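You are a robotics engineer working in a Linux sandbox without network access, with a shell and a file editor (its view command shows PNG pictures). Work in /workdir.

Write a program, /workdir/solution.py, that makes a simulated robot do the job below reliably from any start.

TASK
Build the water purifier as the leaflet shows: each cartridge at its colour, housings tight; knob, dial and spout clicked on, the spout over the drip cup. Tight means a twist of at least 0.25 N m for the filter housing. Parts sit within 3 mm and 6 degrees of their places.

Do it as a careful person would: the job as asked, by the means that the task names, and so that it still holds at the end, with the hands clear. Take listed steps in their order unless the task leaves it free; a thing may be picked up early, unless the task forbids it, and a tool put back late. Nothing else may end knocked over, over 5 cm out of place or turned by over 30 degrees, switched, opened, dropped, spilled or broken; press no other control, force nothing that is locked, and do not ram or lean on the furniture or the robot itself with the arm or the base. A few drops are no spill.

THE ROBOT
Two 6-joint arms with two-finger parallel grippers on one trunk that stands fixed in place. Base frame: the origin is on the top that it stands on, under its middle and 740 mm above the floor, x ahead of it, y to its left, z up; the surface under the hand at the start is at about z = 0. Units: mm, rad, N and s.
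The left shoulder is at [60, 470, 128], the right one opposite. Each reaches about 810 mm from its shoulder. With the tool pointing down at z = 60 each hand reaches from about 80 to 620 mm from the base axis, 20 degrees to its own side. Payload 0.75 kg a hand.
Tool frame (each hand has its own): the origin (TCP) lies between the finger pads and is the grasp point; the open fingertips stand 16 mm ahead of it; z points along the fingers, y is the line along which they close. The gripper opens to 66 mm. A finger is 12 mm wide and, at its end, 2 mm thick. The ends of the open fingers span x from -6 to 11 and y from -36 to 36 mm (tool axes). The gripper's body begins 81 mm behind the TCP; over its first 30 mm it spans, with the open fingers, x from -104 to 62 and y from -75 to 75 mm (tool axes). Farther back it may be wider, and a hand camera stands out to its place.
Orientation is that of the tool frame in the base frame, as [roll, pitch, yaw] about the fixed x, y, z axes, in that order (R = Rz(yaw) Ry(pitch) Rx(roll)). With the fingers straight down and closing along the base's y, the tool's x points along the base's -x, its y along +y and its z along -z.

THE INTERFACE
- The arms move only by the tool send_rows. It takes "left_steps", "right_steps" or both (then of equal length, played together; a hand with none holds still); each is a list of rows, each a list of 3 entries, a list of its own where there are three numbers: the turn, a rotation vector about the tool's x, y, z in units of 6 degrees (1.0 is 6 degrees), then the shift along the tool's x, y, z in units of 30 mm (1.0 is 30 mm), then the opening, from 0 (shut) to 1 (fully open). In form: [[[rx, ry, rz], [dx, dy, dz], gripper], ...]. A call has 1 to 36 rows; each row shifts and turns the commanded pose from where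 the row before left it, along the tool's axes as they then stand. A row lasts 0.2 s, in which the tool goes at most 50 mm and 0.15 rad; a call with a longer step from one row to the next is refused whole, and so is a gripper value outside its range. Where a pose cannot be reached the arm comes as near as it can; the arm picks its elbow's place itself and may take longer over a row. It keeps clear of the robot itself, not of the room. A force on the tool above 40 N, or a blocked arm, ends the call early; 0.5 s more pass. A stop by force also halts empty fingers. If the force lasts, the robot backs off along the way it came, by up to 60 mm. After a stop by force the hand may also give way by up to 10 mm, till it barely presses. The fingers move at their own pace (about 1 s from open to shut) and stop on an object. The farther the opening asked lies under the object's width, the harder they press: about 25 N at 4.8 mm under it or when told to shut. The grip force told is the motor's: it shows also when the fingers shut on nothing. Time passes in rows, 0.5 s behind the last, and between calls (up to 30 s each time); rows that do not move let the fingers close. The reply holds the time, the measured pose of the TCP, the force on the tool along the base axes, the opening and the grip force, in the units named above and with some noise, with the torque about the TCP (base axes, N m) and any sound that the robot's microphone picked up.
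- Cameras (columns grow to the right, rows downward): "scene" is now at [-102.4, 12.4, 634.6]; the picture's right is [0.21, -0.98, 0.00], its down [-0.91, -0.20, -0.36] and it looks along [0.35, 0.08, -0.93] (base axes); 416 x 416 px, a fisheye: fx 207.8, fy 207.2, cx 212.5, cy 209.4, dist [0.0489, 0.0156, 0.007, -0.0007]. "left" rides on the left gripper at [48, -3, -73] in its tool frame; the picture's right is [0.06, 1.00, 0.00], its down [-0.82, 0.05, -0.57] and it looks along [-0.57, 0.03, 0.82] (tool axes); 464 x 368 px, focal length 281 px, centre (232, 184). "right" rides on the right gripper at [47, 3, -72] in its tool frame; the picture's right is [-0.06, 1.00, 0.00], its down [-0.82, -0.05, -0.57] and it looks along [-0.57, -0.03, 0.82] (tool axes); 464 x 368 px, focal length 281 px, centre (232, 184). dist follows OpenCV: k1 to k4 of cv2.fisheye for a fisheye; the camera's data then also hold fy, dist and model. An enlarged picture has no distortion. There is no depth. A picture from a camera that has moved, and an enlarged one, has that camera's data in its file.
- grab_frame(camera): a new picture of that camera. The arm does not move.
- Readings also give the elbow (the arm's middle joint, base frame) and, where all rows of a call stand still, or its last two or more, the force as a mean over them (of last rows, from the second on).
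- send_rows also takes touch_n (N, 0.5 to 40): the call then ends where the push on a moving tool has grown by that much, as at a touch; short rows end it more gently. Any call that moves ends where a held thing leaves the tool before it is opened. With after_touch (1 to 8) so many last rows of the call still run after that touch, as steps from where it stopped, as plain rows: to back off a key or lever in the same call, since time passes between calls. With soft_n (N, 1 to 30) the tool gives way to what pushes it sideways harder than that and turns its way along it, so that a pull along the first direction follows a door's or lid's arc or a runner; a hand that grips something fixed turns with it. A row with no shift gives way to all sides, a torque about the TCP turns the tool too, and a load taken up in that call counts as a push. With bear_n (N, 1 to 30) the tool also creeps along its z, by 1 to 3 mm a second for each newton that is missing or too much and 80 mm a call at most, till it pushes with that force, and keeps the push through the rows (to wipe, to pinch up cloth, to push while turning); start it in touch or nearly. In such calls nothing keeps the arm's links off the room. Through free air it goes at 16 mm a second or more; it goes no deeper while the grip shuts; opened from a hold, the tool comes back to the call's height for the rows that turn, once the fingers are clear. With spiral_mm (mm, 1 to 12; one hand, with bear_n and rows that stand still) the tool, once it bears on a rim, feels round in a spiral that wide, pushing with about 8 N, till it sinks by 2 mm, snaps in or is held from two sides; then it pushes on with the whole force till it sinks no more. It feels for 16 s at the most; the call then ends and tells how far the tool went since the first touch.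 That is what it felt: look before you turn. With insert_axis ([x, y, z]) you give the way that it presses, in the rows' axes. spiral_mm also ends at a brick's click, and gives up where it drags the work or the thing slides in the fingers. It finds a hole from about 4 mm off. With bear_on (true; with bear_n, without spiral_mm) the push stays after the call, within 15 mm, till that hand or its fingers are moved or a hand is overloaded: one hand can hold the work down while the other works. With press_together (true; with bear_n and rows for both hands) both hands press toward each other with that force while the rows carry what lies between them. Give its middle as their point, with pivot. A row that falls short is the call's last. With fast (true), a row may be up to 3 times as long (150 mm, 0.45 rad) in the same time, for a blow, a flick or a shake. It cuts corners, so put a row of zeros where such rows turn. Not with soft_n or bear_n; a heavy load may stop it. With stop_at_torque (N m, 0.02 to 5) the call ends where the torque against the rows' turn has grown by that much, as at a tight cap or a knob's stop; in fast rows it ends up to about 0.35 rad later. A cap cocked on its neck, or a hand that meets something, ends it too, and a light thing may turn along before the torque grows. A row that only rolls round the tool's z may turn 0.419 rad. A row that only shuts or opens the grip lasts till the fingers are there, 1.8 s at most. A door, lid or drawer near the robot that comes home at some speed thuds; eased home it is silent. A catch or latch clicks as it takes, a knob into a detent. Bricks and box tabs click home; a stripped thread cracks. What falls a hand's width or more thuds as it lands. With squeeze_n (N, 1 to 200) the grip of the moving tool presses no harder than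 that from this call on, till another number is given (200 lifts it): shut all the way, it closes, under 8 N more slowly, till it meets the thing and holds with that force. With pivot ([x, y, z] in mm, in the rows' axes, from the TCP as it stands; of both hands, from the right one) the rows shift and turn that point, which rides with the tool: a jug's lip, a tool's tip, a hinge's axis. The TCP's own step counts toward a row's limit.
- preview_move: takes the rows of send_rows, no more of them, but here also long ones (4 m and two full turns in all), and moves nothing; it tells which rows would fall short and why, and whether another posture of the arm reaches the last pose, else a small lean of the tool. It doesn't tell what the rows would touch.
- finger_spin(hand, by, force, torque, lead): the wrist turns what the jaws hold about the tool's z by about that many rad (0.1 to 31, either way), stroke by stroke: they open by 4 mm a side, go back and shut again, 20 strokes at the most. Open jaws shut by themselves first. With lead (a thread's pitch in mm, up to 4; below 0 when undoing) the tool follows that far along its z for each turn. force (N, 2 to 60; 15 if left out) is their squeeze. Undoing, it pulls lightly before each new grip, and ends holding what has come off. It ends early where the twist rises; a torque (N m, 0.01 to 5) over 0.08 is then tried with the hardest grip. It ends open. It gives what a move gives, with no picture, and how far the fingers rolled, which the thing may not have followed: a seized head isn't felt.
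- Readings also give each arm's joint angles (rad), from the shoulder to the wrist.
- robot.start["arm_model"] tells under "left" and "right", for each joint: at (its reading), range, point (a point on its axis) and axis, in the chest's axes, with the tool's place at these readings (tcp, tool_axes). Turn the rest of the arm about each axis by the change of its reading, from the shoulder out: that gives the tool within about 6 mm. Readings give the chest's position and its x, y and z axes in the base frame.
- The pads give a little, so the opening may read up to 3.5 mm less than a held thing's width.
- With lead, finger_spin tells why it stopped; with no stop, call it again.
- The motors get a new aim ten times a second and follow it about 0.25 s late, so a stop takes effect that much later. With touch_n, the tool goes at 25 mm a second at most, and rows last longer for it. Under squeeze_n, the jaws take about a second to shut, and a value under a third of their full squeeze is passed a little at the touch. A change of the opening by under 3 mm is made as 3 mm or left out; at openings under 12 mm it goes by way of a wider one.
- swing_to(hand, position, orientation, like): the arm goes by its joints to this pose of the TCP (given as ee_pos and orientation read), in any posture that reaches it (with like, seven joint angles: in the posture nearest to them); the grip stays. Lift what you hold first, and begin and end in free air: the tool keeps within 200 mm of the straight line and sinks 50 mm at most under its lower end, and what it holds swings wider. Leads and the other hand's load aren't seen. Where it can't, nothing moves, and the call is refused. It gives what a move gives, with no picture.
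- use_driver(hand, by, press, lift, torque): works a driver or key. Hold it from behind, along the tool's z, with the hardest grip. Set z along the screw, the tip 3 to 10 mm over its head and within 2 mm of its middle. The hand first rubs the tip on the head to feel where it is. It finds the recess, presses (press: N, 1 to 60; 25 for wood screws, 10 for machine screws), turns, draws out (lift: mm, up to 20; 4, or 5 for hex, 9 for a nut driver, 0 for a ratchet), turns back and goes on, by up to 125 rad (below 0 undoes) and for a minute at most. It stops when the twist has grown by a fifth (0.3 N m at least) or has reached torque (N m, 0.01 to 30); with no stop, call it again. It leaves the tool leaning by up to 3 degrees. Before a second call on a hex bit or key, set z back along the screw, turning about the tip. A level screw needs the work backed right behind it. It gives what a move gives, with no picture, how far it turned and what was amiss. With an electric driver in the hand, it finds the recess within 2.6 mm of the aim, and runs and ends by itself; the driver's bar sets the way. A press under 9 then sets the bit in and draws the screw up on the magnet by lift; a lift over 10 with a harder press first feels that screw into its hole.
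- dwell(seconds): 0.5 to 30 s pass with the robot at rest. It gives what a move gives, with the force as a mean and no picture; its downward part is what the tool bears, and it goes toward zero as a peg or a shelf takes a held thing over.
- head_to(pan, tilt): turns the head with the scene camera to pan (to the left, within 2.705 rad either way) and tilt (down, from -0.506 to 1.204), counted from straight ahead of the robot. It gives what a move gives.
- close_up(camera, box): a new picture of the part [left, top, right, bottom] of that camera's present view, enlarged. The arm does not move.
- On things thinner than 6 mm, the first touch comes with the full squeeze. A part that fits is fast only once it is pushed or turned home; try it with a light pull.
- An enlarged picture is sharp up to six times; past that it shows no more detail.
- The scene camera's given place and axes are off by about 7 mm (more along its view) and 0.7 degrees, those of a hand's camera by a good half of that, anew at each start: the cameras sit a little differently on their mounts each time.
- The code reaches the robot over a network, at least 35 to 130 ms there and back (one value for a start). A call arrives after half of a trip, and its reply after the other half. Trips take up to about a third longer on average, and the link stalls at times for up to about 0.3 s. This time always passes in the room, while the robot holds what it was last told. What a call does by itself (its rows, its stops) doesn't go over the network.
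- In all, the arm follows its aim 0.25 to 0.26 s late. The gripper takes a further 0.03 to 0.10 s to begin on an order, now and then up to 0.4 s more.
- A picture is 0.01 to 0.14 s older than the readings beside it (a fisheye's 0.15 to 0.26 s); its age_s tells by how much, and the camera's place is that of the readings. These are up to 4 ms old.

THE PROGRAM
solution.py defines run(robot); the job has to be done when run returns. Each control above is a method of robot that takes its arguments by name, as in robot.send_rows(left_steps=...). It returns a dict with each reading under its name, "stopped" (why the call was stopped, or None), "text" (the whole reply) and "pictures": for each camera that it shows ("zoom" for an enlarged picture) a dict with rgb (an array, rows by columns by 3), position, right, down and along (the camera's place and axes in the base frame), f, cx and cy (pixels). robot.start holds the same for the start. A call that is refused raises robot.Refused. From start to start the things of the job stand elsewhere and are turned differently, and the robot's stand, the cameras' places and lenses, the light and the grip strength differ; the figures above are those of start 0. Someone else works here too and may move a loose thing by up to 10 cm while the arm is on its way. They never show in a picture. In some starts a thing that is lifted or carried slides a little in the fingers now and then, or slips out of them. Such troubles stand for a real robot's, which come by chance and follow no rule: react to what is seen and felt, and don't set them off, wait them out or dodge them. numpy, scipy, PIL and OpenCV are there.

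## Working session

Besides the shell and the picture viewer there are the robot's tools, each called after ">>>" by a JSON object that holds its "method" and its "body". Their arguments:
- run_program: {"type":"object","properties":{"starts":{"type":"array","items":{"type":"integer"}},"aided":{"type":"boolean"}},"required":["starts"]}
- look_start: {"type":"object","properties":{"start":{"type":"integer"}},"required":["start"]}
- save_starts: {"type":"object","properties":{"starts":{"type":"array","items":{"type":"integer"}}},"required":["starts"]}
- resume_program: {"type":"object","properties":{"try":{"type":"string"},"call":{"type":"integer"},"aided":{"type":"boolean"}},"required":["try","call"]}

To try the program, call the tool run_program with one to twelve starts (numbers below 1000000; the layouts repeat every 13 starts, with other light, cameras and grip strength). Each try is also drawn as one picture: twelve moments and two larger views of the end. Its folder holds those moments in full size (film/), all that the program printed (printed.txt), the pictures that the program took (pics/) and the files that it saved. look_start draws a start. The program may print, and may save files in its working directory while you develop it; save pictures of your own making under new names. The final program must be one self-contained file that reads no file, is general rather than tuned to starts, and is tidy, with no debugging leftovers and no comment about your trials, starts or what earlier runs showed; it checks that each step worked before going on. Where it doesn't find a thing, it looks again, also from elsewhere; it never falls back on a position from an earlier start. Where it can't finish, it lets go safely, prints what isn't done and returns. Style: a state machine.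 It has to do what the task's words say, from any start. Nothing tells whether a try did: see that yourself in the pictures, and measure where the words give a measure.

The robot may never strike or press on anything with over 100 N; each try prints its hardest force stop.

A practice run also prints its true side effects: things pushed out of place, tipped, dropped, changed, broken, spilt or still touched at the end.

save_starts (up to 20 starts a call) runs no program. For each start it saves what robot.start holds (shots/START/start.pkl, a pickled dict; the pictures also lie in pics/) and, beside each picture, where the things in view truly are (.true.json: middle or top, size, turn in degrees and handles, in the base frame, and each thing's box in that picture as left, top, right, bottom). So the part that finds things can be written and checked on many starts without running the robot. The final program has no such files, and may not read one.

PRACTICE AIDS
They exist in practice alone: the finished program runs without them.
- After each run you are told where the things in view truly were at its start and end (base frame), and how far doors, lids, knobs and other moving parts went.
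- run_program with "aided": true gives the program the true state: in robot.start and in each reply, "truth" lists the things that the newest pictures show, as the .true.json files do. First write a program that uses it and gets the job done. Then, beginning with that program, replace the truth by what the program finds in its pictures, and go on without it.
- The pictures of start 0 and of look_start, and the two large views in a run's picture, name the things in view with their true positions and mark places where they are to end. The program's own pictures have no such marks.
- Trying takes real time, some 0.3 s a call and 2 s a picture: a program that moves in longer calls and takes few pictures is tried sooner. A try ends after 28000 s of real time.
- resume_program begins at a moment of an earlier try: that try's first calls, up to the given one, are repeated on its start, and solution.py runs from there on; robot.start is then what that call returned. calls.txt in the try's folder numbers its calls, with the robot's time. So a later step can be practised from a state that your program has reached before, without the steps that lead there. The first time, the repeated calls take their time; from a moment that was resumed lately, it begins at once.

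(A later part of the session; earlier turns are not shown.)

```bash
cd /workdir/dev; cat src/20_shapes.py
```

```text
# ------------------------------------------------------------------ shapes
# A shape tells the edges that an eye sees of it, as rows of
# (x, y, z, direction along the edge, direction out of the edge's dark side, weight, kind).

ANY_EDGE, DARK_INSIDE, DARK_LINE = 0, 1, 2


def edge_rows(points, along, out=0.0, weight=1.0, kind=ANY_EDGE):
    rows = np.zeros((len(points), 11))
    rows[:, :3], rows[:, 3:6], rows[:, 6:9], rows[:, 9], rows[:, 10] = points, along, out, weight, kind
    return rows


def line_edge(start, end, pitch, **looks):
    along = np.subtract(end, start)
    count = max(2, int(np.linalg.norm(along) / pitch))
    share = (np.arange(count)[:, None] + 0.5) / count
    return edge_rows(np.add(start, share * along), unit(along), **looks)


def sides(half):
    """Of a rectangle's sides: the outward and the lengthwise direction, the distance and the half length."""
    return [(sign * out, along, reach, length) for sign in (-1, 1)
            for out, along, reach, length in ((X_AXIS, Y_AXIS, *half), (Y_AXIS, X_AXIS, *half[::-1]))]


class Lathe:
    """A turned shape. Its profile (radius, height, how plainly that corner shows) runs
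    outward along the bottom, up the outside and inward over the top. Its colour is
    sampled on a cylinder within it (radius, lowest and highest point)."""
    round = True

    def __init__(self, profile, kind=ANY_EDGE, pitch=2.5, within=(0, 0, 0)):
        self.profile = np.array(profile, float)
        self.kind, self.pitch = kind, pitch
        corners = self.profile[:, :2]
        self.radius, self.height = corners.max(0)
        self.centre, self.size = UP * self.height / 2, np.hypot(2 * self.radius, self.height)
        run = np.roll(corners, -1, 0) - corners
        self.normals = unit(np.stack([run[:, 1], -run[:, 0]], 1))
        self.solids = self.blinds = [cylinder(self.radius, 0, self.height)]
        bore = corners[:, 0].min()
        if bore > self.height / 2:
            wall = carry(pose_of(place=self.centre), turn(2, np.arange(13) * 30 * DEG)[..., 0] * (bore + self.radius) / 2)
            self.blinds = [rod(a, b, np.hypot(self.radius - bore, self.height) / 2.4) for a, b in zip(wall, wall[1:])]
        angles = np.arange(34) * 2.4
        self.samples = np.c_[within[0] * np.cos(angles), within[0] * np.sin(angles), np.linspace(*within[1:], 34)]
        section = np.zeros((int(self.height * 8) + 16, int(self.radius * 8) + 16), np.uint8)
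        cv2.fillPoly(section, [np.round(corners * 8 + (0, 8)).astype(np.int32)], 1)
        self.section = cv2.erode(section, np.ones((5, 5), np.uint8))

    def hidden(self, points, eye):
        steps = np.geomspace(0.7, 2 * self.radius + self.height, 28)[:, None, None]
        p = points + steps * unit(eye - points)
        row = np.clip(p[..., 2] * 8 + 8.5, 0, self.section.shape[0] - 1).astype(int)
        column = np.clip(np.hypot(p[..., 0], p[..., 1]) * 8 + 0.5, 0, self.section.shape[1] - 1).astype(int)
        return self.section[row, column].any(0)

    def edges(self, eye):
        rows = []
        away, bearing = np.hypot(eye[0], eye[1]), np.arctan2(eye[1], eye[0])
        for i, (r, z, plain) in enumerate(self.profile):
            before, after = self.normals[i - 1], self.normals[i]
            if r > 0 and plain >= 0:
                a = np.linspace(0, 2 * np.pi, max(12, int(2 * np.pi * r / self.pitch)), endpoint=False)
                out = np.stack([np.cos(a), np.sin(a), 0 * a], 1)
                sight = np.stack([out @ eye - r, np.full(len(a), eye[2] - z)], 1)
                faces = (sight @ before > 0).astype(int) + (sight @ after > 0)
                convex = before[0] * after[1] - before[1] * after[0] > 0
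                outline = (faces == 1) & convex
                weight = np.where(outline, 1.0, plain * (faces == 2))
                outer = outline & (r >= self.radius - 2)
                circle = edge_rows(r * out + z * UP, np.cross(UP, out), out, weight, self.kind * outer)
                rows.append(circle[weight > 0])
            r2, z2 = self.profile[(i + 1) % len(self.profile), :2]
            if after[0] > 0.9 and z2 - z > self.pitch:
                reach = (r - after[1] * (eye[2] - z) / after[0]) / max(away, 1e-6)
                for side in (-1, 1) if abs(reach) < 1 else ():
                    a = bearing + side * np.arccos(reach)
                    out = np.array([np.cos(a), np.sin(a), 0])
                    rows.append(line_edge(r * out + z * UP, r2 * out + z2 * UP, self.pitch, out=out,
                                          kind=self.kind * (r >= self.radius - 2)))
        rows = np.concatenate(rows)
        return rows[~self.hidden(rows[:, :3], eye)]


class ClearLathe(Lathe):
    """A clear turned shape on an opaque nut. The edges of the nut and of the hollow show through it."""

    def __init__(self, profile, hollow, nut, within):
        super().__init__(profile, within=within)
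        self.hollow, self.nut = hollow, nut
        self.solids, self.blinds = self.solids + nut.solids, nut.blinds
        self.radius = nut.radius

    def edges(self, eye):
        nut, rows = self.nut.edges(eye), super().edges(eye)
        if np.linalg.norm(eye) < 500:  # from farther off the wall's two edges run into one
            nut[:, 9] *= 0.6
            rows = np.concatenate([rows, self.hollow.edges(eye)])
        return np.concatenate([rows[~self.nut.hidden(rows[:, :3], eye)], nut])


DECK = 26.0
HEAD = Lathe([(0, 0, 0), (22.6, 0, 0), (23.5, 14.7, 0), (7.3, 14.7, 0), (7.3, 27.8, 0.2), (5.3, 30, 0.3), (0, 30, 0)],
             DARK_INSIDE)
POST = Lathe([(0, 0, 0), (9, 0, 0), (9, 2, 0), (4, 2, 0), (4, 11.8, 0.2), (0, 11.8, 0)], DARK_INSIDE, 1.5)
STUB = Lathe([(0, 0, 0), (8.7, 0, 0), (8.7, 10.3, 0.2), (6, 10.3, 0), (6, 25, 0.2), (0, 25, 0)], DARK_INSIDE, 1.5)
SEAT = Lathe([(27.7, 0, -1), (30, 0, -1), (30, 5, 0.3), (28, 5, 0.3)], pitch=5)


class PurifierBase:
    """The base: x runs along it toward the spout, y toward the heads, and z = 0 is the table."""
    round = False
    half = (162.0, 75.0)
    heads = [np.array([x, 35.0, DECK]) for x in (-115.0, -31.0, 53.0)]
    labels = [np.array([x, -8.0, DECK]) for x in (-115.0, -31.0, 53.0)]
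    dial_post = np.array([-115.0, -43.0, DECK])
    knob_post = np.array([49.0, -43.0, DECK])
    stub = np.array([127.0, 35.0, DECK])
    seat = np.array([122.0, -34.0, DECK])

    def __init__(self):
        self.features = [(HEAD, at) for at in self.heads] + [
            (POST, self.dial_post), (POST, self.knob_post), (STUB, self.stub), (SEAT, self.seat)]
        self.bosses = [cylinder(23.4, DECK, DECK + 15, at[:2]) for at in self.heads]
        self.bosses += [cylinder(7.3, DECK, DECK + 30, at[:2]) for at in self.heads]
        self.bosses += [cylinder(8, DECK, DECK + 25, self.stub[:2])]
        self.bosses += [cylinder(4.5, DECK, DECK + 12, at[:2]) for at in (self.dial_post, self.knob_post)]
        self.solids = [box((-162, -75, 0), (162, 75, DECK)), cylinder(30, 0, DECK + 5, self.seat[:2])] + self.bosses

    def edges(self, eye):
        rows = []
        for i, middle in enumerate(self.labels):
            half, kind = ((32.3, 7.35), DARK_LINE) if i == 0 else ((32.8, 7.85), DARK_INSIDE)
            for out, along, reach, length in sides(half):
                at = middle + out * reach
                rows.append(line_edge(at - along * (length - 1.5), at + along * (length - 1.5), 2.5,
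                                      out=out, kind=kind))
        for out, along, reach, length in sides((160.7, 74.4)):
            if eye @ out < reach - 5:
                at = out * reach + UP * (DECK - 1.8)
                rows.append(line_edge(at - along * (length - 10), at + along * (length - 10), 7,
                                      out=-out, weight=0.3, kind=DARK_INSIDE))
        rows = np.concatenate(rows)
        for boss in self.bosses:
            rows = rows[~boss.hides(rows[:, :3], eye, 1.0)]
        rows = [rows]
        for shape, at in self.features:
            rows.append(shape.edges(eye - at))
            rows[-1][:, :3] += at
        return np.concatenate(rows)


class Slab:
    """A square-edged block that lies on z = 0."""
    round = False

    def __init__(self, half_length, half_width, height, pitch=2.5):
        self.half, self.height, self.pitch = (half_length, half_width), height, pitch
        self.solids = [box((-half_length, -half_width, 0), (half_length, half_width, height))]
        self.centre, self.radius = UP * height / 2, half_width
        self.samples = grid(np.linspace(4 - half_length, half_length - 4, 9),
                            np.linspace(4 - half_width, half_width - 4, 4), [height])

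    def edges(self, eye):
        rows = []
        for out, along, reach, length in sides(self.half):
            ends = [out * reach + sign * along * length for sign in (-1, 1)]
            facing = eye @ out > reach
            rows.append(line_edge(*(ends + UP * self.height), self.pitch, weight=0.5 if facing else 1.0))
            if facing:
                rows.append(line_edge(*ends, self.pitch, weight=0.5))
        return np.concatenate(rows)


class SwanNeck:
    """The spout: a socket about z, and a tube that rises from it, arches along x and points down again."""
    round = False

    def __init__(self, socket, tube, top, reach, bends, mouth):
        self.socket, self.tube, self.reach = socket, tube, reach
        self.radius, self.height = reach / 2 + socket.radius, top + tube
        self.centre, self.size = np.array([reach / 2, 0, top / 2]), np.hypot(2 * self.radius, self.height)
        arc = np.linspace(0, np.pi / 2, 9)
        corner = np.stack([1 - np.cos(arc), 0 * arc, np.sin(arc) - 1], 1)
        line = np.vstack([(0, 0, socket.height), corner * bends[0] + (0, 0, top),
                          corner[::-1] * (-bends[1], 0, bends[1]) + (reach, 0, top), (reach, 0, mouth)])
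        run = np.r_[0, np.cumsum(np.linalg.norm(np.diff(line, axis=0), axis=1))]
        self.middle = np.stack([np.interp(np.linspace(0, run[-1], 90), run, c) for c in line.T], 1)
        self.samples = np.vstack([socket.samples[::4], self.middle[::3]])
        self.solids = self.blinds = socket.solids + [
            rod(line[a], line[b], tube + 1) for a, b in ((0, 1), (1, 5), (5, 9), (9, 10), (10, 14), (14, 18), (18, 19))]

    def edges(self, eye):
        along = unit(np.gradient(self.middle, axis=0))
        out = np.cross(along, unit(eye - self.middle))
        plain = np.linalg.norm(out, axis=1) > 0.3
        rows = [edge_rows(self.middle + side * self.tube * unit(out), along)[plain] for side in (-1, 1)]
        rows = np.concatenate(rows + [self.socket.edges(eye)])
        sight = unit(eye - rows[:, :3])[:, None]
        gap = self.middle - rows[:, None, :3]
        ahead = (gap * sight).sum(-1)
        behind_tube = (ahead > 2) & ((gap ** 2).sum(-1) - ahead ** 2 < (self.tube - 0.6) ** 2)
        return rows[~behind_tube.any(1)]


class About:
    """A shape whose frame is shifted to another of its points."""
    round = False

    def __init__(self, shape, point):
        self.shape, self.point = shape, point

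    def edges(self, eye):
        rows = self.shape.edges(eye + self.point)
        rows[:, :3] -= self.point
        return rows


class Fingers:
    """Both fingers at an opening, in the tool's frame."""
    round = False
    tip_near, tip_far = np.array([8.4, 0.25, 16.0]), np.array([-2.05, 0.2, 16.0])
    outer_near, inner_far = np.array([13.4, 12.5, -10.0]), np.array([-15.2, 3.9, -20.0])

    def __init__(self, opening):
        self.opening = opening

    def corners(self, points, side):
        return (np.array(points, float) + Y_AXIS * self.opening / 2) * (1, side, 1)

    def edges(self, eye):
        rows = []
        for side in (-1, 1):
            a, b, c, d = self.corners([self.outer_near, self.tip_near, self.tip_far, self.inner_far], side)
            inward = -side * Y_AXIS
            rows += [line_edge(a, b + 0.1 * (a - b), 1.0, out=X_AXIS, kind=DARK_INSIDE),
                     line_edge(b + 0.1 * (c - b), c + 0.1 * (b - c), 0.7, out=inward, kind=DARK_INSIDE),
                     line_edge(c + 0.05 * (d - c), d, 1.3, out=inward, kind=DARK_INSIDE)]
        return np.concatenate(rows)

    def hulls(self):
        root = [(24, 2, -42), (24, 23, -42), (-24, 2, -42), (-24, 23, -42), (26, 3, -52), (26, 24, -52),
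                (-26, 3, -52), (-26, 24, -52)]
        tip = [self.tip_near, self.tip_far, self.tip_near + 1.5 * Y_AXIS, self.outer_near, self.inner_far]
        carrier = [(27 * np.cos(a), y, 27 * np.sin(a) - 50) for a in np.arange(-1, 5) * 35 * DEG for y in (11, 50)]
        slide = grid((-22, 22), (3, 52), (-52, -78))
        return [self.corners(points, side) for points in (root + tip, carrier, slide) for side in (-1, 1)]


RING = Lathe([(24.8, 0, 0), (28.7, 0, 0), (29.5, 0.8, 0), (29.5, 4.2, 0), (28.7, 5, 0), (24.8, 5, 0), (24, 4.2, 0),
              (24, 0.8, 0)], DARK_INSIDE, within=(26.8, 2.5, 2.5))
CARTRIDGE = Lathe([(7.6, 0, 0.5), (19.3, 0, 0), (19.9, 1, 0), (19.8, 94.7, 0.7), (7.6, 94.7, 1)], within=(15, 4, 91))
NUT = Lathe([(23.9, 0, 0.5), (29.3, 0, 0.5), (29.3, 14, 0.5), (23.9, 14, 1)])
HOLLOW = Lathe([(0, 14, -1), (23.7, 14, -1), (23.7, 105.6, 0.7), (21.4, 108, 0), (0, 108, -1)])
HOUSING = ClearLathe([(0, 14, -1), (27, 14, -1), (27, 107, 0), (26.2, 110, 0), (24, 112.2, 0), (21, 113, 0),
                      (0, 113, -1)], HOLLOW, NUT, within=(20, 35, 104))
DIAL = Lathe([(0, 0, 0), (19.7, 0, 0), (19.7, 12.4, 0.3), (18.5, 14, 0.3), (0, 14, 0)], pitch=2, within=(16, 4, 12))
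KNOB = Lathe([(0, 0, 0), (14.6, 0, 0), (14.6, 18.3, 0.3), (13.5, 20, 0.3), (0, 20, 0)], pitch=1.7, within=(11, 4, 17))
CUP = Lathe([(0, 0, 0), (26, 0, 0), (27, 1, 0), (27, 22, 1), (24.1, 22, 1), (24.1, 17, 0.3), (20.9, 17, 0.5),
             (20.9, 5, 0.3), (0, 5, 0)], within=(21, 3, 14))
GRILLE = Lathe([(0, 0, 0), (22, 0, 0), (23.5, 1.5, 0), (23.5, 9, 0.7), (0, 9, 0)], within=(20.5, 7, 9))
COLLAR = Lathe([(9.5, 0, 0), (18, 0, 0), (18, 8, 0.5), (16, 10, 0.5), (9.5, 10, 1)], pitch=1.7, within=(13.5, 8, 10))
SOCKET = Lathe([(0, 0, 0), (11, 0, 0), (11, 29, 0.5), (10.4, 30.2, 0.5), (5, 30.2, -1), (0, 30.2, 0)], pitch=2,
               within=(7, 4, 27))
SPOUT = SwanNeck(SOCKET, tube=4.85, top=120.0, reach=68.0, bends=(37.0, 21.0), mouth=74.0)
RING_BOARD = Slab(125, 30.5, 7, pitch=5)
PEG_BLOCK = Slab(32, 28, 10)
SPOUT_ON_PEG = pose_of(turn(1, 3.5 * DEG), (-13.5, 0, 12))
SPOUT_LOOSE = pose_of(turn(1, 5 * DEG), (-1.5, 0, -0.8))  # how it sags when it is let go on its stub
PEG_TOP = 37.0
RIBS = 14.0  # the height at which the rings lie on their board
RING_BOARD.solids.append(box((-125, -16, 0), (125, 16, RIBS - 1)))
BASE = PurifierBase()


# ------------------------------------------------------------------- parts

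@dataclass(frozen=True)
class Hold:
    """A way to take a part."""
    height: float      # over its foot, where the pads meet its axis
    past: float = 0.0  # how far the fingertips reach beyond that point
    cost: float = 0.0
    sides: int = 1     # from how many sides, evenly spread
    out: float = 0.0   # how far that point lies off the axis, which makes for a poor push


@dataclass(frozen=True, eq=False)
class Kind:
    """A kind of part: how it is held and how it goes on."""
    shape: object
    width: float  # between the fingers
    holds: tuple
    rest: float   # height of its foot over the deck when it is home
    entry: float  # how far above that it first meets what it goes on
    drop: float = 0.0  # how far over its rest it is let go
    wall: float = 0.0  # radius at which it is taken by its wall
    clicks: bool = False
    long: bool = False  # whether the hand that holds it sees too little of it


SEAL = Kind(RING, 5.5, (Hold(1.2),), rest=0, entry=16, drop=14, wall=27)
FILTER = Kind(CARTRIDGE, 40, (Hold(80, 8), Hold(60, 8, 0.3)), rest=16, entry=14)
BOWL = Kind(HOUSING, 54, (Hold(95, 8), Hold(65, 8, 0.3)), rest=5, entry=106, drop=10, long=True)
MONTH_DIAL = Kind(DIAL, 39.5, (Hold(3),), rest=3, entry=9, clicks=True)
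FLOW_KNOB = Kind(KNOB, 29.5, (Hold(6),), rest=3, entry=9, clicks=True)
DRIP_CUP = Kind(CUP, 54, (Hold(9),), rest=0, entry=5)
DRIP_GRILLE = Kind(GRILLE, 47, (Hold(4.5),), rest=16, entry=6, drop=2)
SPOUT_COLLAR = Kind(COLLAR, 36, (Hold(2),), rest=0, entry=25)
SWAN_NECK = Kind(SPOUT, 10, (Hold(88, 13, 0, 2), Hold(52, 11, 0.4, 24), Hold(52, 5, 0.8, 24),
                             Hold(120, 13, 0.2, 2, out=38)), rest=10.3, entry=15, clicks=True, long=True)

# Colours, as the ranges of lightness and of blueness against the table.
WHITE = (0.33, 2.0), (-0.25, 0.12)
PALE = (0.1, 2.0), (-0.2, 0.1)
GREY = (-0.9, -0.1), (-0.08, 0.12)
BLACK = (-4.0, -0.55), (-0.8, 0.25)
BLUE = (-0.8, 0.5), (0.6, 3.0)
CLEAR = (-0.45, 0.25), (0.05, 0.45)
ORANGE = (-0.8, 0.5), (-4.0, -1.25)
WOOD = (-0.9, 0.3), (-1.25, -0.45)
CHROME = (-1.5, 2.0), (-0.45, -0.025)
MIRROR = (-1.5, 2.0), (-0.45, 0.1)  # chrome over the white base


@dataclass(eq=False)
class Part:
    name: str
    kind: Kind
    colour: tuple
    seat: np.ndarray         # where it belongs, in the frame of the purifier's base
    pose: np.ndarray = None  # where it is, if that is known
    home: bool = False       # whether it is on its seat
    done: bool = False       # whether it is also fast there
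    losses: tuple = ()       # the poses from which it has gone missing since it was last lifted
    tried: tuple = ()        # the tool's poses at the grasps that have failed since then
    turned: float = 0.0      # how far it has been screwed on
    tries: int = 0

    @property
    def solids(self):
        return [solid.placed(self.pose) for solid in self.kind.shape.solids]

    def is_like(self, other):
        return (self.kind, self.colour) == (other.kind, other.colour)

    def lose(self, pose):
        self.losses, self.pose, self.home = (*self.losses, pose), None, False

    def swap(self, twin):
        """Lets a part just like this one take its role."""
        self.pose, twin.pose = twin.pose, self.pose
        self.losses, twin.losses = twin.losses, self.losses
        self.tried, twin.tried = twin.tried, self.tried


def leaflet_steps():
    """The parts in the leaflet's order."""
    steps = [(f"sealing ring {i + 1}", SEAL, BLACK, at) for i, at in enumerate(BASE.heads)]
    steps += [(f"{name} cartridge", FILTER, colour, at)
              for name, colour, at in zip(("sediment", "carbon", "membrane"), (WHITE, BLACK, BLUE), BASE.heads)]
    steps += [(f"filter housing {i + 1}", BOWL, CLEAR, BASE.heads[i]) for i in (1, 0, 2)]
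    steps += [("month dial", MONTH_DIAL, ORANGE, BASE.dial_post), ("flow knob", FLOW_KNOB, BLUE, BASE.knob_post),
              ("drip cup", DRIP_CUP, GREY, BASE.seat), ("drip grille", DRIP_GRILLE, PALE, BASE.seat),
              ("spout collar", SPOUT_COLLAR, CHROME, BASE.stub), ("spout", SWAN_NECK, CHROME, BASE.stub)]
    return [Part(name, kind, colour, pose_of(turn(2, -92 * DEG), at + UP * kind.rest))
            for name, kind, colour, at in steps]
```

```bash
cd /workdir/dev; cat src/30_vision.py src/65_scan.py
```

```text
# ------------------------------------------------------------------ vision

def look_up(image, pixels):
    """Bilinear samples of an image at pixel positions of any shape."""
    flat = (pixels.reshape(-1, 2) - 0.5).astype(np.float32)
    padded = np.resize(flat, (-(-len(flat) // 1024), 1024, 2)) if len(flat) else np.zeros((1, 1, 2), np.float32)
    values = cv2.remap(image, padded, None, cv2.INTER_LINEAR, borderMode=cv2.BORDER_CONSTANT)
    return values.reshape((-1,) + image.shape[2:])[:len(flat)].reshape(pixels.shape[:-1] + image.shape[2:])


def blurred(image, sigma):
    return cv2.GaussianBlur(image, (0, 0), sigma)


class View:
    """A pinhole picture, the pose of its camera and a mask of the pixels that show the room."""

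    def __init__(self, rgb, f, centre, pose, free=None):
        self.rgb = np.asarray(rgb, np.float32)
        self.f, self.centre, self.pose = f, np.array(centre, float), pose
        self.free = np.ones(self.rgb.shape[:2], np.float32) if free is None else free
        self.free[:3], self.free[-3:], self.free[:, :3], self.free[:, -3:] = 0, 0, 0, 0
        self.cache = {}

    @property
    def eye(self):
        return self.pose[:3, 3]

    def project(self, points):
        c = (points - self.eye) @ self.pose[:3, :3]
        depth = np.maximum(c[..., 2], 1.0)
        return self.centre + self.f * c[..., :2] / depth[..., None], depth

    def rays(self, pixels):
        flat = (pixels - self.centre) / self.f
        return np.concatenate([flat, np.ones_like(flat[..., :1])], -1) @ self.pose[:3, :3].T

    def shows(self, points):
        return look_up(self.free, self.project(points)[0]) > 0.99

    def cover(self, points, margin):
        """Masks the outline of the points out."""
        pixels = np.clip(self.project(points)[0], -2e4, 2e4)
        hull = cv2.convexHull(pixels.astype(np.int32))
        cv2.fillConvexPoly(self.free, hull, 0)
        cv2.polylines(self.free, [hull], True, 0, 2 * int(margin) + 1)
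        self.cache = {}

    def slopes(self, sigma):
        """Per pixel: the colour gradient's energy, its doubled direction (two values),
        the brightness gradient (two values), the brightness, and the energy of mere grain."""
        if sigma not in self.cache:
            soft = blurred(self.rgb, sigma)
            gx, gy = (cv2.Sobel(soft, -1, 1 - i, i, scale=1 / 8) for i in (0, 1))
            xx, yy, xy = (gx * gx).mean(2), (gy * gy).mean(2), (gx * gy).mean(2)
            grain = 5 * np.percentile((xx + yy)[self.free > 0][::7], 35) + (0.35 / sigma) ** 2
            self.cache[sigma] = (np.dstack([xx + yy, xx - yy, 2 * xy]) * self.free[..., None],
                                 np.dstack([gx.mean(2), gy.mean(2), soft.mean(2)]), grain)
        return self.cache[sigma]

    def directions(self, sigma):
        """Per pixel, whatever the contrast: the edge's doubled and its signed direction."""
        if (sigma, 0) not in self.cache:
            energy, bright, grain = self.slopes(sigma)
            scale = energy[..., :1] + grain
            self.cache[sigma, 0] = np.dstack([energy[..., 1:] / scale,
                                              bright[..., :2] / np.sqrt(scale) * self.free[..., None]])
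        return self.cache[sigma, 0]


def in_picture(view, poses, edges):
    """Pixels, depths and unit normals (out of the dark side) of a shape's edges at one or more poses."""
    relative = inverse(view.pose) @ poses
    axes = np.swapaxes(relative[..., :3, :3], -1, -2).astype(np.float32)
    points = edges[:, :3].astype(np.float32) @ axes + relative[..., None, :3, 3].astype(np.float32)
    depth = np.maximum(points[..., 2:], 1.0)
    flat = points[..., :2] / depth
    along, out = (edges[:, i:i + 3].astype(np.float32) @ axes for i in (3, 6))
    along, out = along[..., :2] - flat * along[..., 2:], out[..., :2] - flat * out[..., 2:]
    normal = unit(np.stack([along[..., 1], -along[..., 0]], -1))
    normal *= np.where((normal * out).sum(-1, keepdims=True) < 0, -1, 1)
    return view.centre + view.f * flat, depth[..., 0], normal


def doubled(normal):
    return np.stack([normal[..., 0] ** 2 - normal[..., 1] ** 2, 2 * normal[..., 0] * normal[..., 1]], -1)


def agreement(view, shape, poses, sigma, count):
    """How well the picture's edges run along the shape's, for many poses at once (at most 1)."""
    poses = poses.copy()
    eyes = np.einsum("nji,nj->ni", poses[:, :3, :3], view.eye - poses[:, :3, 3])
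    if shape.round:
        poses[:, :3, :3] = poses[:, :3, :3] @ turn(2, np.arctan2(eyes[:, 1], eyes[:, 0]))
        eyes = np.stack([np.hypot(eyes[:, 0], eyes[:, 1]), 0 * eyes[:, 0], eyes[:, 2]], 1)
    keys = np.round(unit(eyes) * 5).astype(int) @ (1, 16, 256)
    scores = np.zeros(len(poses))
    for key in np.unique(keys):
        members = np.flatnonzero(keys == key)
        edges = shape.edges(eyes[members].mean(0))
        edges = edges[edges[:, 10] != DARK_LINE]
        shares = np.cumsum(edges[:, 9]) / edges[:, 9].sum()
        edges = edges[np.searchsorted(shares, (np.arange(count) + 0.5) / count)]
        for some in np.array_split(members, 1 + len(members) * count // 50000):
            pixels, _, normal = in_picture(view, poses[some], edges)
            found = look_up(view.directions(sigma), pixels)
            score = (found[..., :2] * doubled(normal)).sum(-1)
            wrong_way = (edges[:, 10] == DARK_INSIDE) & ((found[..., 2:] * normal).sum(-1) < 0)
            scores[some] = np.where(wrong_way, 0, np.maximum(score, -0.2)).mean(1)
    return scores


def best_poses(view, shape, poses, sigma, wanted, apart):
    """The few poses out of many that agree best with the picture, each unlike the better ones."""
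    if len(poses) > 3000:
        rough = agreement(view, shape, poses, sigma, 20)
        poses = poses[np.argsort(-rough)[:max(3000, len(poses) // 25)]]
    if not len(poses):
        return []
    poses = poses[np.argsort(-agreement(view, shape, poses, sigma, 100))]
    marks = poses[:, :3, 3:] + poses[:, :3, :3] @ np.diag([0.0 if shape.round else 60.0, 0.0, 60.0])
    chosen, left = [], np.ones(len(poses), bool)
    while left.any() and len(chosen) < wanted:
        i = np.argmax(left)
        chosen.append(pose_of(Rotation.from_matrix(poses[i, :3, :3]).as_matrix(), poses[i, :3, 3]))
        left &= np.linalg.norm(marks - marks[i], axis=1).max(1) > apart
    return chosen


@dataclass
class Fit:
    """A shape's pose, the shares of its visible edges and of its outline that were found there,
    the share of its edges that is visible, and the information matrix of a step from that pose."""
    pose: np.ndarray
    found: float = 0.0
    outline: float = 0.0
    visible: float = 0.0
    information: np.ndarray = field(default_factory=lambda: np.zeros((6, 6)))


def edge_candidates(view, edges, pixels, normal, reach):
    """For each edge point: the offsets (px) along its normal of the best few edges, and their strengths."""
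    energy, bright, grain = view.slopes(1.0)
    step = 0.5 if reach < 8 else 1.0
    offsets = span(reach + 1, step)
    line = pixels[:, None] + offsets[:, None] * normal[:, None]
    found, shade = look_up(energy, line), look_up(bright, line)
    aligned = (found[..., 1:] * doubled(normal)[:, None]).sum(-1)
    height = np.sqrt(np.maximum(found[..., 0] + aligned, 0) / 2)
    strength = np.maximum(aligned, 0) / (found[..., 0] + grain)
    rising = (shade[..., :2] * normal[:, None]).sum(-1) > 0
    strength[(edges[:, 10:] == DARK_INSIDE) & ~rising] = 0
    thin = edges[:, 10] == DARK_LINE
    height[thin] = -shade[thin, :, 2]
    k = int(2 / step)
    dip = np.roll(shade[thin, :, 2], k, 1) + np.roll(shade[thin, :, 2], -k, 1) - 2 * shade[thin, :, 2]
    strength[thin] = np.maximum(dip, 0) ** 2 / (dip ** 2 + 16 * grain)
    before, here, after = height[:, :-2], height[:, 1:-1], height[:, 2:]
    places = offsets[1:-1] + step * 0.5 * (after - before) / np.maximum(2 * here - before - after, 1e-6)
    strength = (strength[:, 1:-1] * ((here > before) & (here >= after))) ** 2
    contrast = np.where(thin[:, None], 1.0, here) * (strength > 0)
    strength *= (contrast / np.maximum(contrast.max(1, keepdims=True), 1e-6)) ** 0.3
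    best = np.argsort(-strength, 1)[:, :5]
    strength = np.take_along_axis(strength, best, 1)
    return np.take_along_axis(places, best, 1) * (strength > 0), strength


def fit_shape(views, shape, pose, spread, reach, blockers=(), expected=None, axes=np.eye(3)):
    """Moves a shape till its edges lie on those of the pictures.

    spread: how far it may turn (three angles) and shift (three lengths) from the expected pose,
    about and along the given axes. reach: how far off its edges may be at first, in mm."""
    expected = pose if expected is None else expected
    both = np.kron(np.eye(2), axes)
    prior = both @ np.diag(1 / np.square(spread)) @ both.T
    result = Fit(pose)
    for reach in [reach * 0.55 ** i for i in range(int(np.log(max(reach, 0.6) / 0.6) / 0.6) + 1)] + [0.0]:
        measured, total = [], 0.0
        for view in views:
            edges = shape.edges(carry(inverse(pose), view.eye))
            total += edges[:, 9].sum()
            edges = edges[view.shows(carry(pose, edges[:, :3]))]
            for solid in blockers:
                edges = edges[~solid.hides(carry(pose, edges[:, :3]), view.eye, 1.5)]
            if len(edges) < 6:
                continue
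            pixels, depth, normal = in_picture(view, pose, edges)
            scale = view.f / np.median(depth)
            width = np.clip(reach * scale / 2, max(0.8, 0.15 * scale), 25)
            places, strength = edge_candidates(view, edges, pixels, normal, 2.5 * width)
            measured.append((view, edges, pixels, normal, places, strength, width, np.hypot(1.0, 0.2 * scale)))
        if not measured:
            return Fit(pose)
        for _ in range(4):
            information, pull, found, visible = np.zeros((6, 6)), np.zeros(6), np.zeros(2), np.full(2, 1e-9)
            for view, edges, pixels, normal, places, strength, width, noise in measured:
                points = carry(pose, edges[:, :3])
                now, depth = view.project(points)
                misses = places - ((now - pixels) * normal).sum(1, keepdims=True)
                belief = strength * np.exp(-0.5 * (misses / width) ** 2)
                sure = belief.sum(1) / (belief.sum(1) + 0.15)
                miss = (belief * misses).sum(1) / (belief.sum(1) + 1e-9)
                lean = -((now - view.centre) * normal).sum(1, keepdims=True)
                slope = np.hstack([normal * view.f, lean]) / depth[:, None] @ view.pose[:3, :3].T
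                jacobian = np.hstack([np.cross(points - pose[:3, 3], slope), slope])
                weighted = jacobian.T * (edges[:, 9] * sure / max(noise, width / 2) ** 2)
                information += weighted @ jacobian
                pull += weighted @ miss
                weights = np.array([edges[:, 9], edges[:, 9] == 1])
                found += weights @ np.minimum(belief.max(1) / 0.5, 1)
                visible += weights.sum(1)
            pose = nudged(pose, np.linalg.solve(information + prior, pull + prior @ step_between(pose, expected)))
        result = Fit(pose, *(found / visible), visible[0] / total, information)
    return result


def seek_shape(views, shape, poses, spread, blockers=(), axes=np.eye(3), likely=()):
    """The fit of a shape near one of many poses; near a likely one unless its outline lies clearly better elsewhere."""
    fits = [fit_shape(views, shape, guess, spread, 2.5, blockers, axes=axes)
            for guess in [*likely, *best_poses(views[0], shape, poses, 1.0, 10, 2.5)]]
    say('   seek', ' '.join('%.2f' % fit.outline for fit in fits))  #dev
    return fits[np.argmax([0.8 * fit.outline + 0.2 * fit.found + 0.1 * (i < len(likely)) for i, fit in enumerate(fits)])]


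# ---------------------------------------------------------- finding things

# The scores that are needed to believe that a part lies in some way.
USUAL, ON_STUB, FALLEN, LEANING = 0.42, 0.5, 0.55, 0.6


def tones(view):
    """Per pixel: how much lighter and how much bluer it is than the bare table around it."""
    small = np.log(cv2.resize(view.rgb, None, fx=1 / 8, fy=1 / 8, interpolation=cv2.INTER_AREA).clip(4))
    shown = cv2.resize(view.free, small.shape[1::-1], interpolation=cv2.INTER_AREA)[..., None]
    table = np.median(small[shown[..., 0] > 0.9], axis=0)
    for reach, width in ((30, 0.2), (16, 0.1), (9, 0.06), (6, 0.05)):
        off = small - table
        unlike = (off ** 2 + 8 * (off - off.mean(2, keepdims=True)) ** 2).mean(2, keepdims=True)
        weight = shown * np.exp(-unlike / width ** 2)
        table = table + blurred(weight * off, reach) / (blurred(weight, reach)[..., None] + 0.01)
    tone = np.log(blurred(view.rgb, 1.0).clip(4)) - cv2.resize(table, view.rgb.shape[1::-1])
    return np.dstack([tone.mean(2), tone[..., 2] - tone[..., 0]]).astype(np.float32)


def turned(pose, step, limit=360):
    return pose_of(turn(2, np.arange(0, limit, step) * DEG)) @ pose


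def postures(shape):
    """The ways in which a shape rests on a level top over the origin: as it is laid out, and after a fall."""
    def resting(axes, height):
        return pose_of(axes, UP * height - axes @ shape.centre)

    if shape is SPOUT:
        return [], [turned(resting(turn(1, 3 * DEG) @ turn(0, side * np.pi / 2) @ turn(1, -np.pi / 2), 7.5), 6)
                    for side in (-1, 1)]
    upright, inverted = (resting(turn(0, angle), shape.height / 2)[None] for angle in (0, np.pi))
    lying = turned(resting(turn(1, np.pi / 2), shape.radius - 1), 7.5, 180 if shape is CARTRIDGE else 360)
    return {RING: ([upright], []), CARTRIDGE: ([upright], [lying]), HOUSING: ([lying, upright], [inverted])}.get(
        shape, ([upright], [inverted, lying]))


def tumbles(shape):
    """A round shape with its axis in all directions, a little over the origin."""
    count = int(shape.size ** 2 / 11)
    slopes = np.arccos(np.linspace(0.99, {RING: 0.3, CARTRIDGE: 0}.get(shape, -0.9), count))
    axes = turn(2, np.arange(count) * 2.4) @ turn(1, slopes)
    return pose_of(axes, UP * 15 - axes @ shape.centre)


class Scan:
    """A picture of the table in which the things of the job are looked for."""
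    spots = grid(np.arange(20, 700, 2.5), np.arange(-620, 621, 2.5))

    def __init__(self, view, bench):
        self.view, self.bench = view, bench
        self.tones = tones(view)
        self.places = np.c_[self.spots, bench.floor(self.spots)]
        self.telling = np.ones_like(view.free)  # how much a pixel's colour tells of a loose thing
        for label in BASE.labels[1:]:
            corners = view.project(carry(bench.base, label + grid((-34, 34), (-9, 9), [0])))[0]
            cv2.fillConvexPoly(self.telling, cv2.convexHull(corners.clip(-2e4, 2e4).astype(np.int32)), 0.45)
        self.telling *= view.free

    def coloured(self, colour, known=()):
        """The pixels of a colour, but for those that the known parts account for."""
        low, high = zip(*colour)
        mask = (cv2.inRange(self.tones, low, high) > 0) * self.telling
        for part in known:
            shape = part.kind.shape
            for pixel, depth in zip(*self.view.project(carry(part.pose, shape.samples))):
                radius = int(shape.size / 13 * self.view.f / max(depth, 50) + 0.5)
                cv2.circle(mask, pixel.clip(-2e4, 2e4).astype(int).tolist(), radius, 0, -1)
        return mask

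    def seen(self, points, solids):
        """Which of the points the picture shows."""
        seen = self.view.shows(points)
        for solid in solids:
            seen &= ~solid.hides(points, self.view.eye, 0.0)
        return seen

    def judge(self, shape, mask, pose, others, tilt=0.004):
        """Fits a shape near a pose. Returns how well it matches (at most 1) and the fit."""
        fit = fit_shape([self.view], shape, pose, [tilt, tilt, 0.08, 5, 5, 0.5], 4, others)
        samples = carry(fit.pose, shape.samples)
        seen = self.seen(samples, others)
        if not seen.any() or clearance(samples, others) < -4:
            return 0.0, fit
        share = look_up(mask, self.view.project(samples[seen])[0]).mean()
        return fit.found * min(share / 0.75, 1) * min(fit.visible / 0.7, 1) ** 0.5, fit

    def search(self, shape, mask, ways, others, places, free=False):
        """Matches of a shape in one of the given ways at one of the places. If it is free, it
        may be nearer or farther, and lean on whatever is there."""
        near = blurred(mask, 0.7 * shape.radius * self.view.f / self.view.eye[2])
        centres = places + UP * carry(ways[0], shape.centre)[2]
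        keep = look_up(near, self.view.project(centres)[0]) > 0.06
        if places is self.places:
            keep[keep] = clearance(centres[keep, None], others) > 0
        poses = []
        for way, some in product(ways, np.array_split(places[keep], keep.sum() // 5000 + 1)):
            pixels = self.view.project(some[:, None] + carry(way, shape.samples[::2]))[0]
            poses.append(shifted(way, some[look_up(mask, pixels).mean(1) > 0.4 + 0.15 * free]).astype(np.float32))
        guesses = best_poses(self.view, shape, np.concatenate(poses), 1.5 if len(ways) == 1 else 2.0, 12 + 12 * free, 6)
        if free:
            guesses = [self.rested(shape, pose, others) for pose in guesses]
        return [self.judge(shape, mask, pose, others, 0.08 if free else 0.004) for pose in guesses]

    def rested(self, shape, pose, others):
        """The pose moved along the line of sight till the shape meets something."""
        poses = shifted(pose, span(75, 1.5)[:, None] * unit(carry(pose, shape.centre) - self.view.eye))
        points = spread_over(poses, surface_points(shape, 24))
        return poses[np.argmax(np.minimum(clearance(points, others), points[..., 2].min(-1)) < -0.5)]

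    def find_leaflet(self):
        """The leaflet as a leaning card and the stand behind it, by its lower edge."""
        bright = cv2.morphologyEx(self.coloured(PALE), cv2.MORPH_OPEN, np.ones((3, 3))).astype(np.uint8)
        outline = self.view.project(carry(self.bench.base, grid((-166, 166), (-79, 79), (0, DECK))))[0]
        cv2.fillConvexPoly(bright, cv2.convexHull(outline.astype(np.int32)), 0)
        _, labels, stats, _ = cv2.connectedComponentsWithStats(bright)
        card = labels == 1 + np.argmax((stats[1:, cv2.CC_STAT_TOP] < 8) * stats[1:, cv2.CC_STAT_AREA])
        columns = np.flatnonzero(card.any(0))
        rays = self.view.rays(np.c_[columns, len(card) - card[::-1, columns].argmax(0)])
        edge = self.view.eye - rays * self.view.eye[2] / rays[:, 2:]
        slope = theilslopes(edge[:, 0], edge[:, 1])[0]
        offset = np.median(edge[:, 0] - slope * edge[:, 1])
        edge = edge[np.abs(edge[:, 0] - slope * edge[:, 1] - offset) < 6, 1]
        middle, half = (edge.min() + edge.max()) / 2, np.ptp(edge) / 2 + 5
        foot = pose_of(turn(2, -np.arctan(slope)), (offset + slope * middle, middle, 0))
        return [box((0, -half, -5), (150, half, 320)).placed(foot @ pose_of(turn(1, 30 * DEG)))]

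    def find_base(self):
        """Follows the base if it has been shifted."""
        bench = self.bench
        for steps in (np.zeros((1, 6)), grid([0], [0], span(0.5, 0.025), span(120, 4), span(120, 4), [0])):
            for pose in best_poses(self.view, BASE, nudged(bench.base, steps), 2.5, 3, 10):
                on_it = [solid.placed(pose @ inverse(bench.base))
                         for part in bench.parts if part.home for solid in part.solids]
                fit = fit_shape([self.view], BASE, pose, [0.002, 0.002, 0.03, 6, 6, 0.5], 6, on_it)
                if fit.visible < 0.04 and len(steps) == 1:
                    return
                if fit.found > 0.55 and fit.visible > 0.04:
                    say('head base %.2f %.2f' % (fit.found, fit.visible), step_between(bench.base, fit.pose) * (150, 150, 150, 1, 1, 1))  #dev
                    if np.linalg.norm(step_between(bench.base, fit.pose) * (150, 150, 150, 1, 1, 1)) > 2.5:
                        bench.move_base(level(fit.pose))
                    return
        raise Trouble("the base is not to be seen")

    def find_stand(self, shape):
        """Finds the rings' board or the spout's block, unless it is still where it was."""
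        stands = self.bench.stands
        known = stands.pop(shape, None)
        others = self.bench.solids(*(part for part in self.bench.parts if not part.home))
        wood = self.coloured(WOOD)
        if known is None or self.judge(shape, wood, known, others)[0] < 0.25:
            places = self.places[::3] * (1, 1, 0)
            matches = self.search(shape, wood, turned(np.eye(4), 4, 180), others, places)
            score, fit = max(matches, key=lambda match: match[0], default=(0.0, None))
            known = fit.pose if score > 0.25 else known
        if known is not None:
            stands[shape] = known
        self.places = np.c_[self.spots, self.bench.floor(self.spots)]

    def still_there(self, part):
        """Whether a part lies where it is thought to, or may lie hidden there."""
        others = self.bench.solids(part)
        score, fit = self.judge(part.kind.shape, self.coloured(part.colour), part.pose, others)
        hidden = self.seen(carry(part.pose, part.kind.shape.samples), others).mean() < 0.5
        return hidden or score > 0.35 and np.linalg.norm(step_between(part.pose, fit.pose)[3:]) < 8

    def chances(self, part):
        """How a part may lie, the usual ways first: the score that is needed, the ways and the places."""
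        shape, stands = part.kind.shape, self.bench.stands
        usual, fallen = postures(shape)
        yield from ((USUAL, ways, self.places) for ways in usual)
        if shape is SPOUT and PEG_BLOCK in stands:
            around = stands[PEG_BLOCK][:3, 3] + grid(span(24, 2), span(24, 2), [0])
            yield USUAL, turned(pose_of(SPOUT_ON_PEG[:3, :3], UP * SPOUT_ON_PEG[2, 3]), 5), around
        if part.losses:
            seats = np.array([carry(self.bench.base, twin.seat[:3, 3]) for twin in self.bench.twins(part)])
            if shape is SPOUT:
                yield ON_STUB, np.vstack([turned(np.eye(4), 4), turned(shifted(SPOUT_LOOSE, 3 * UP), 4)]), seats
            else:
                yield USUAL, np.eye(4)[None], seats + UP * part.kind.drop * (shape is HOUSING)
        if part.losses or part.pose is None:
            yield from ((FALLEN, ways, self.places) for ways in fallen)
        if part.losses and shape.round:
            yield LEANING, tumbles(shape), self.places[np.linalg.norm(self.spots - part.losses[0][:2, 3], axis=1) < 120]

    def find_part(self, part):
        """Looks for a part all over the picture. Poses from which it has gone missing count less."""
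        shape, others, best = part.kind.shape, self.bench.solids(part), -np.inf
        known = [other for other in self.bench.parts if part.losses and other.pose is not None and other.is_like(part)]
        for needed, ways, places in self.chances(part):
            mask = self.coloured(MIRROR if needed == ON_STUB else part.colour, known)
            for score, fit in self.search(shape, mask, ways, others, places, needed == LEANING):
                missed = sum(np.linalg.norm((fit.pose - pose)[:3, 2:] * (25, 1)) < 10 for pose in part.losses)
                merit = score - 0.6 * needed - 0.15 * missed
                score > 0.3 and say('   search', part.name, needed, '%.2f' % score, fit.pose[:3, 3], fit.pose[:3, 2], '%.2f %.2f' % (fit.found, fit.visible))  #dev
                if score > needed and merit > best:
                    best, part.pose = merit, fit.pose

    def find_loose_things(self):
        """Checks the stands and the loose parts that are known, and looks for the others, the tall ones first."""
        for shape in (RING_BOARD, PEG_BLOCK):
            self.find_stand(shape)
        loose = [part for part in self.bench.parts if not part.home]
        for part in loose:
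            if part.pose is not None and not self.bench.entry(part, part.pose) and not self.still_there(part):
                part.pose = None
        for part in sorted(loose, key=lambda part: (part.kind is not FILTER, -part.kind.shape.size)):
            if part.pose is None:
                self.find_part(part)
```

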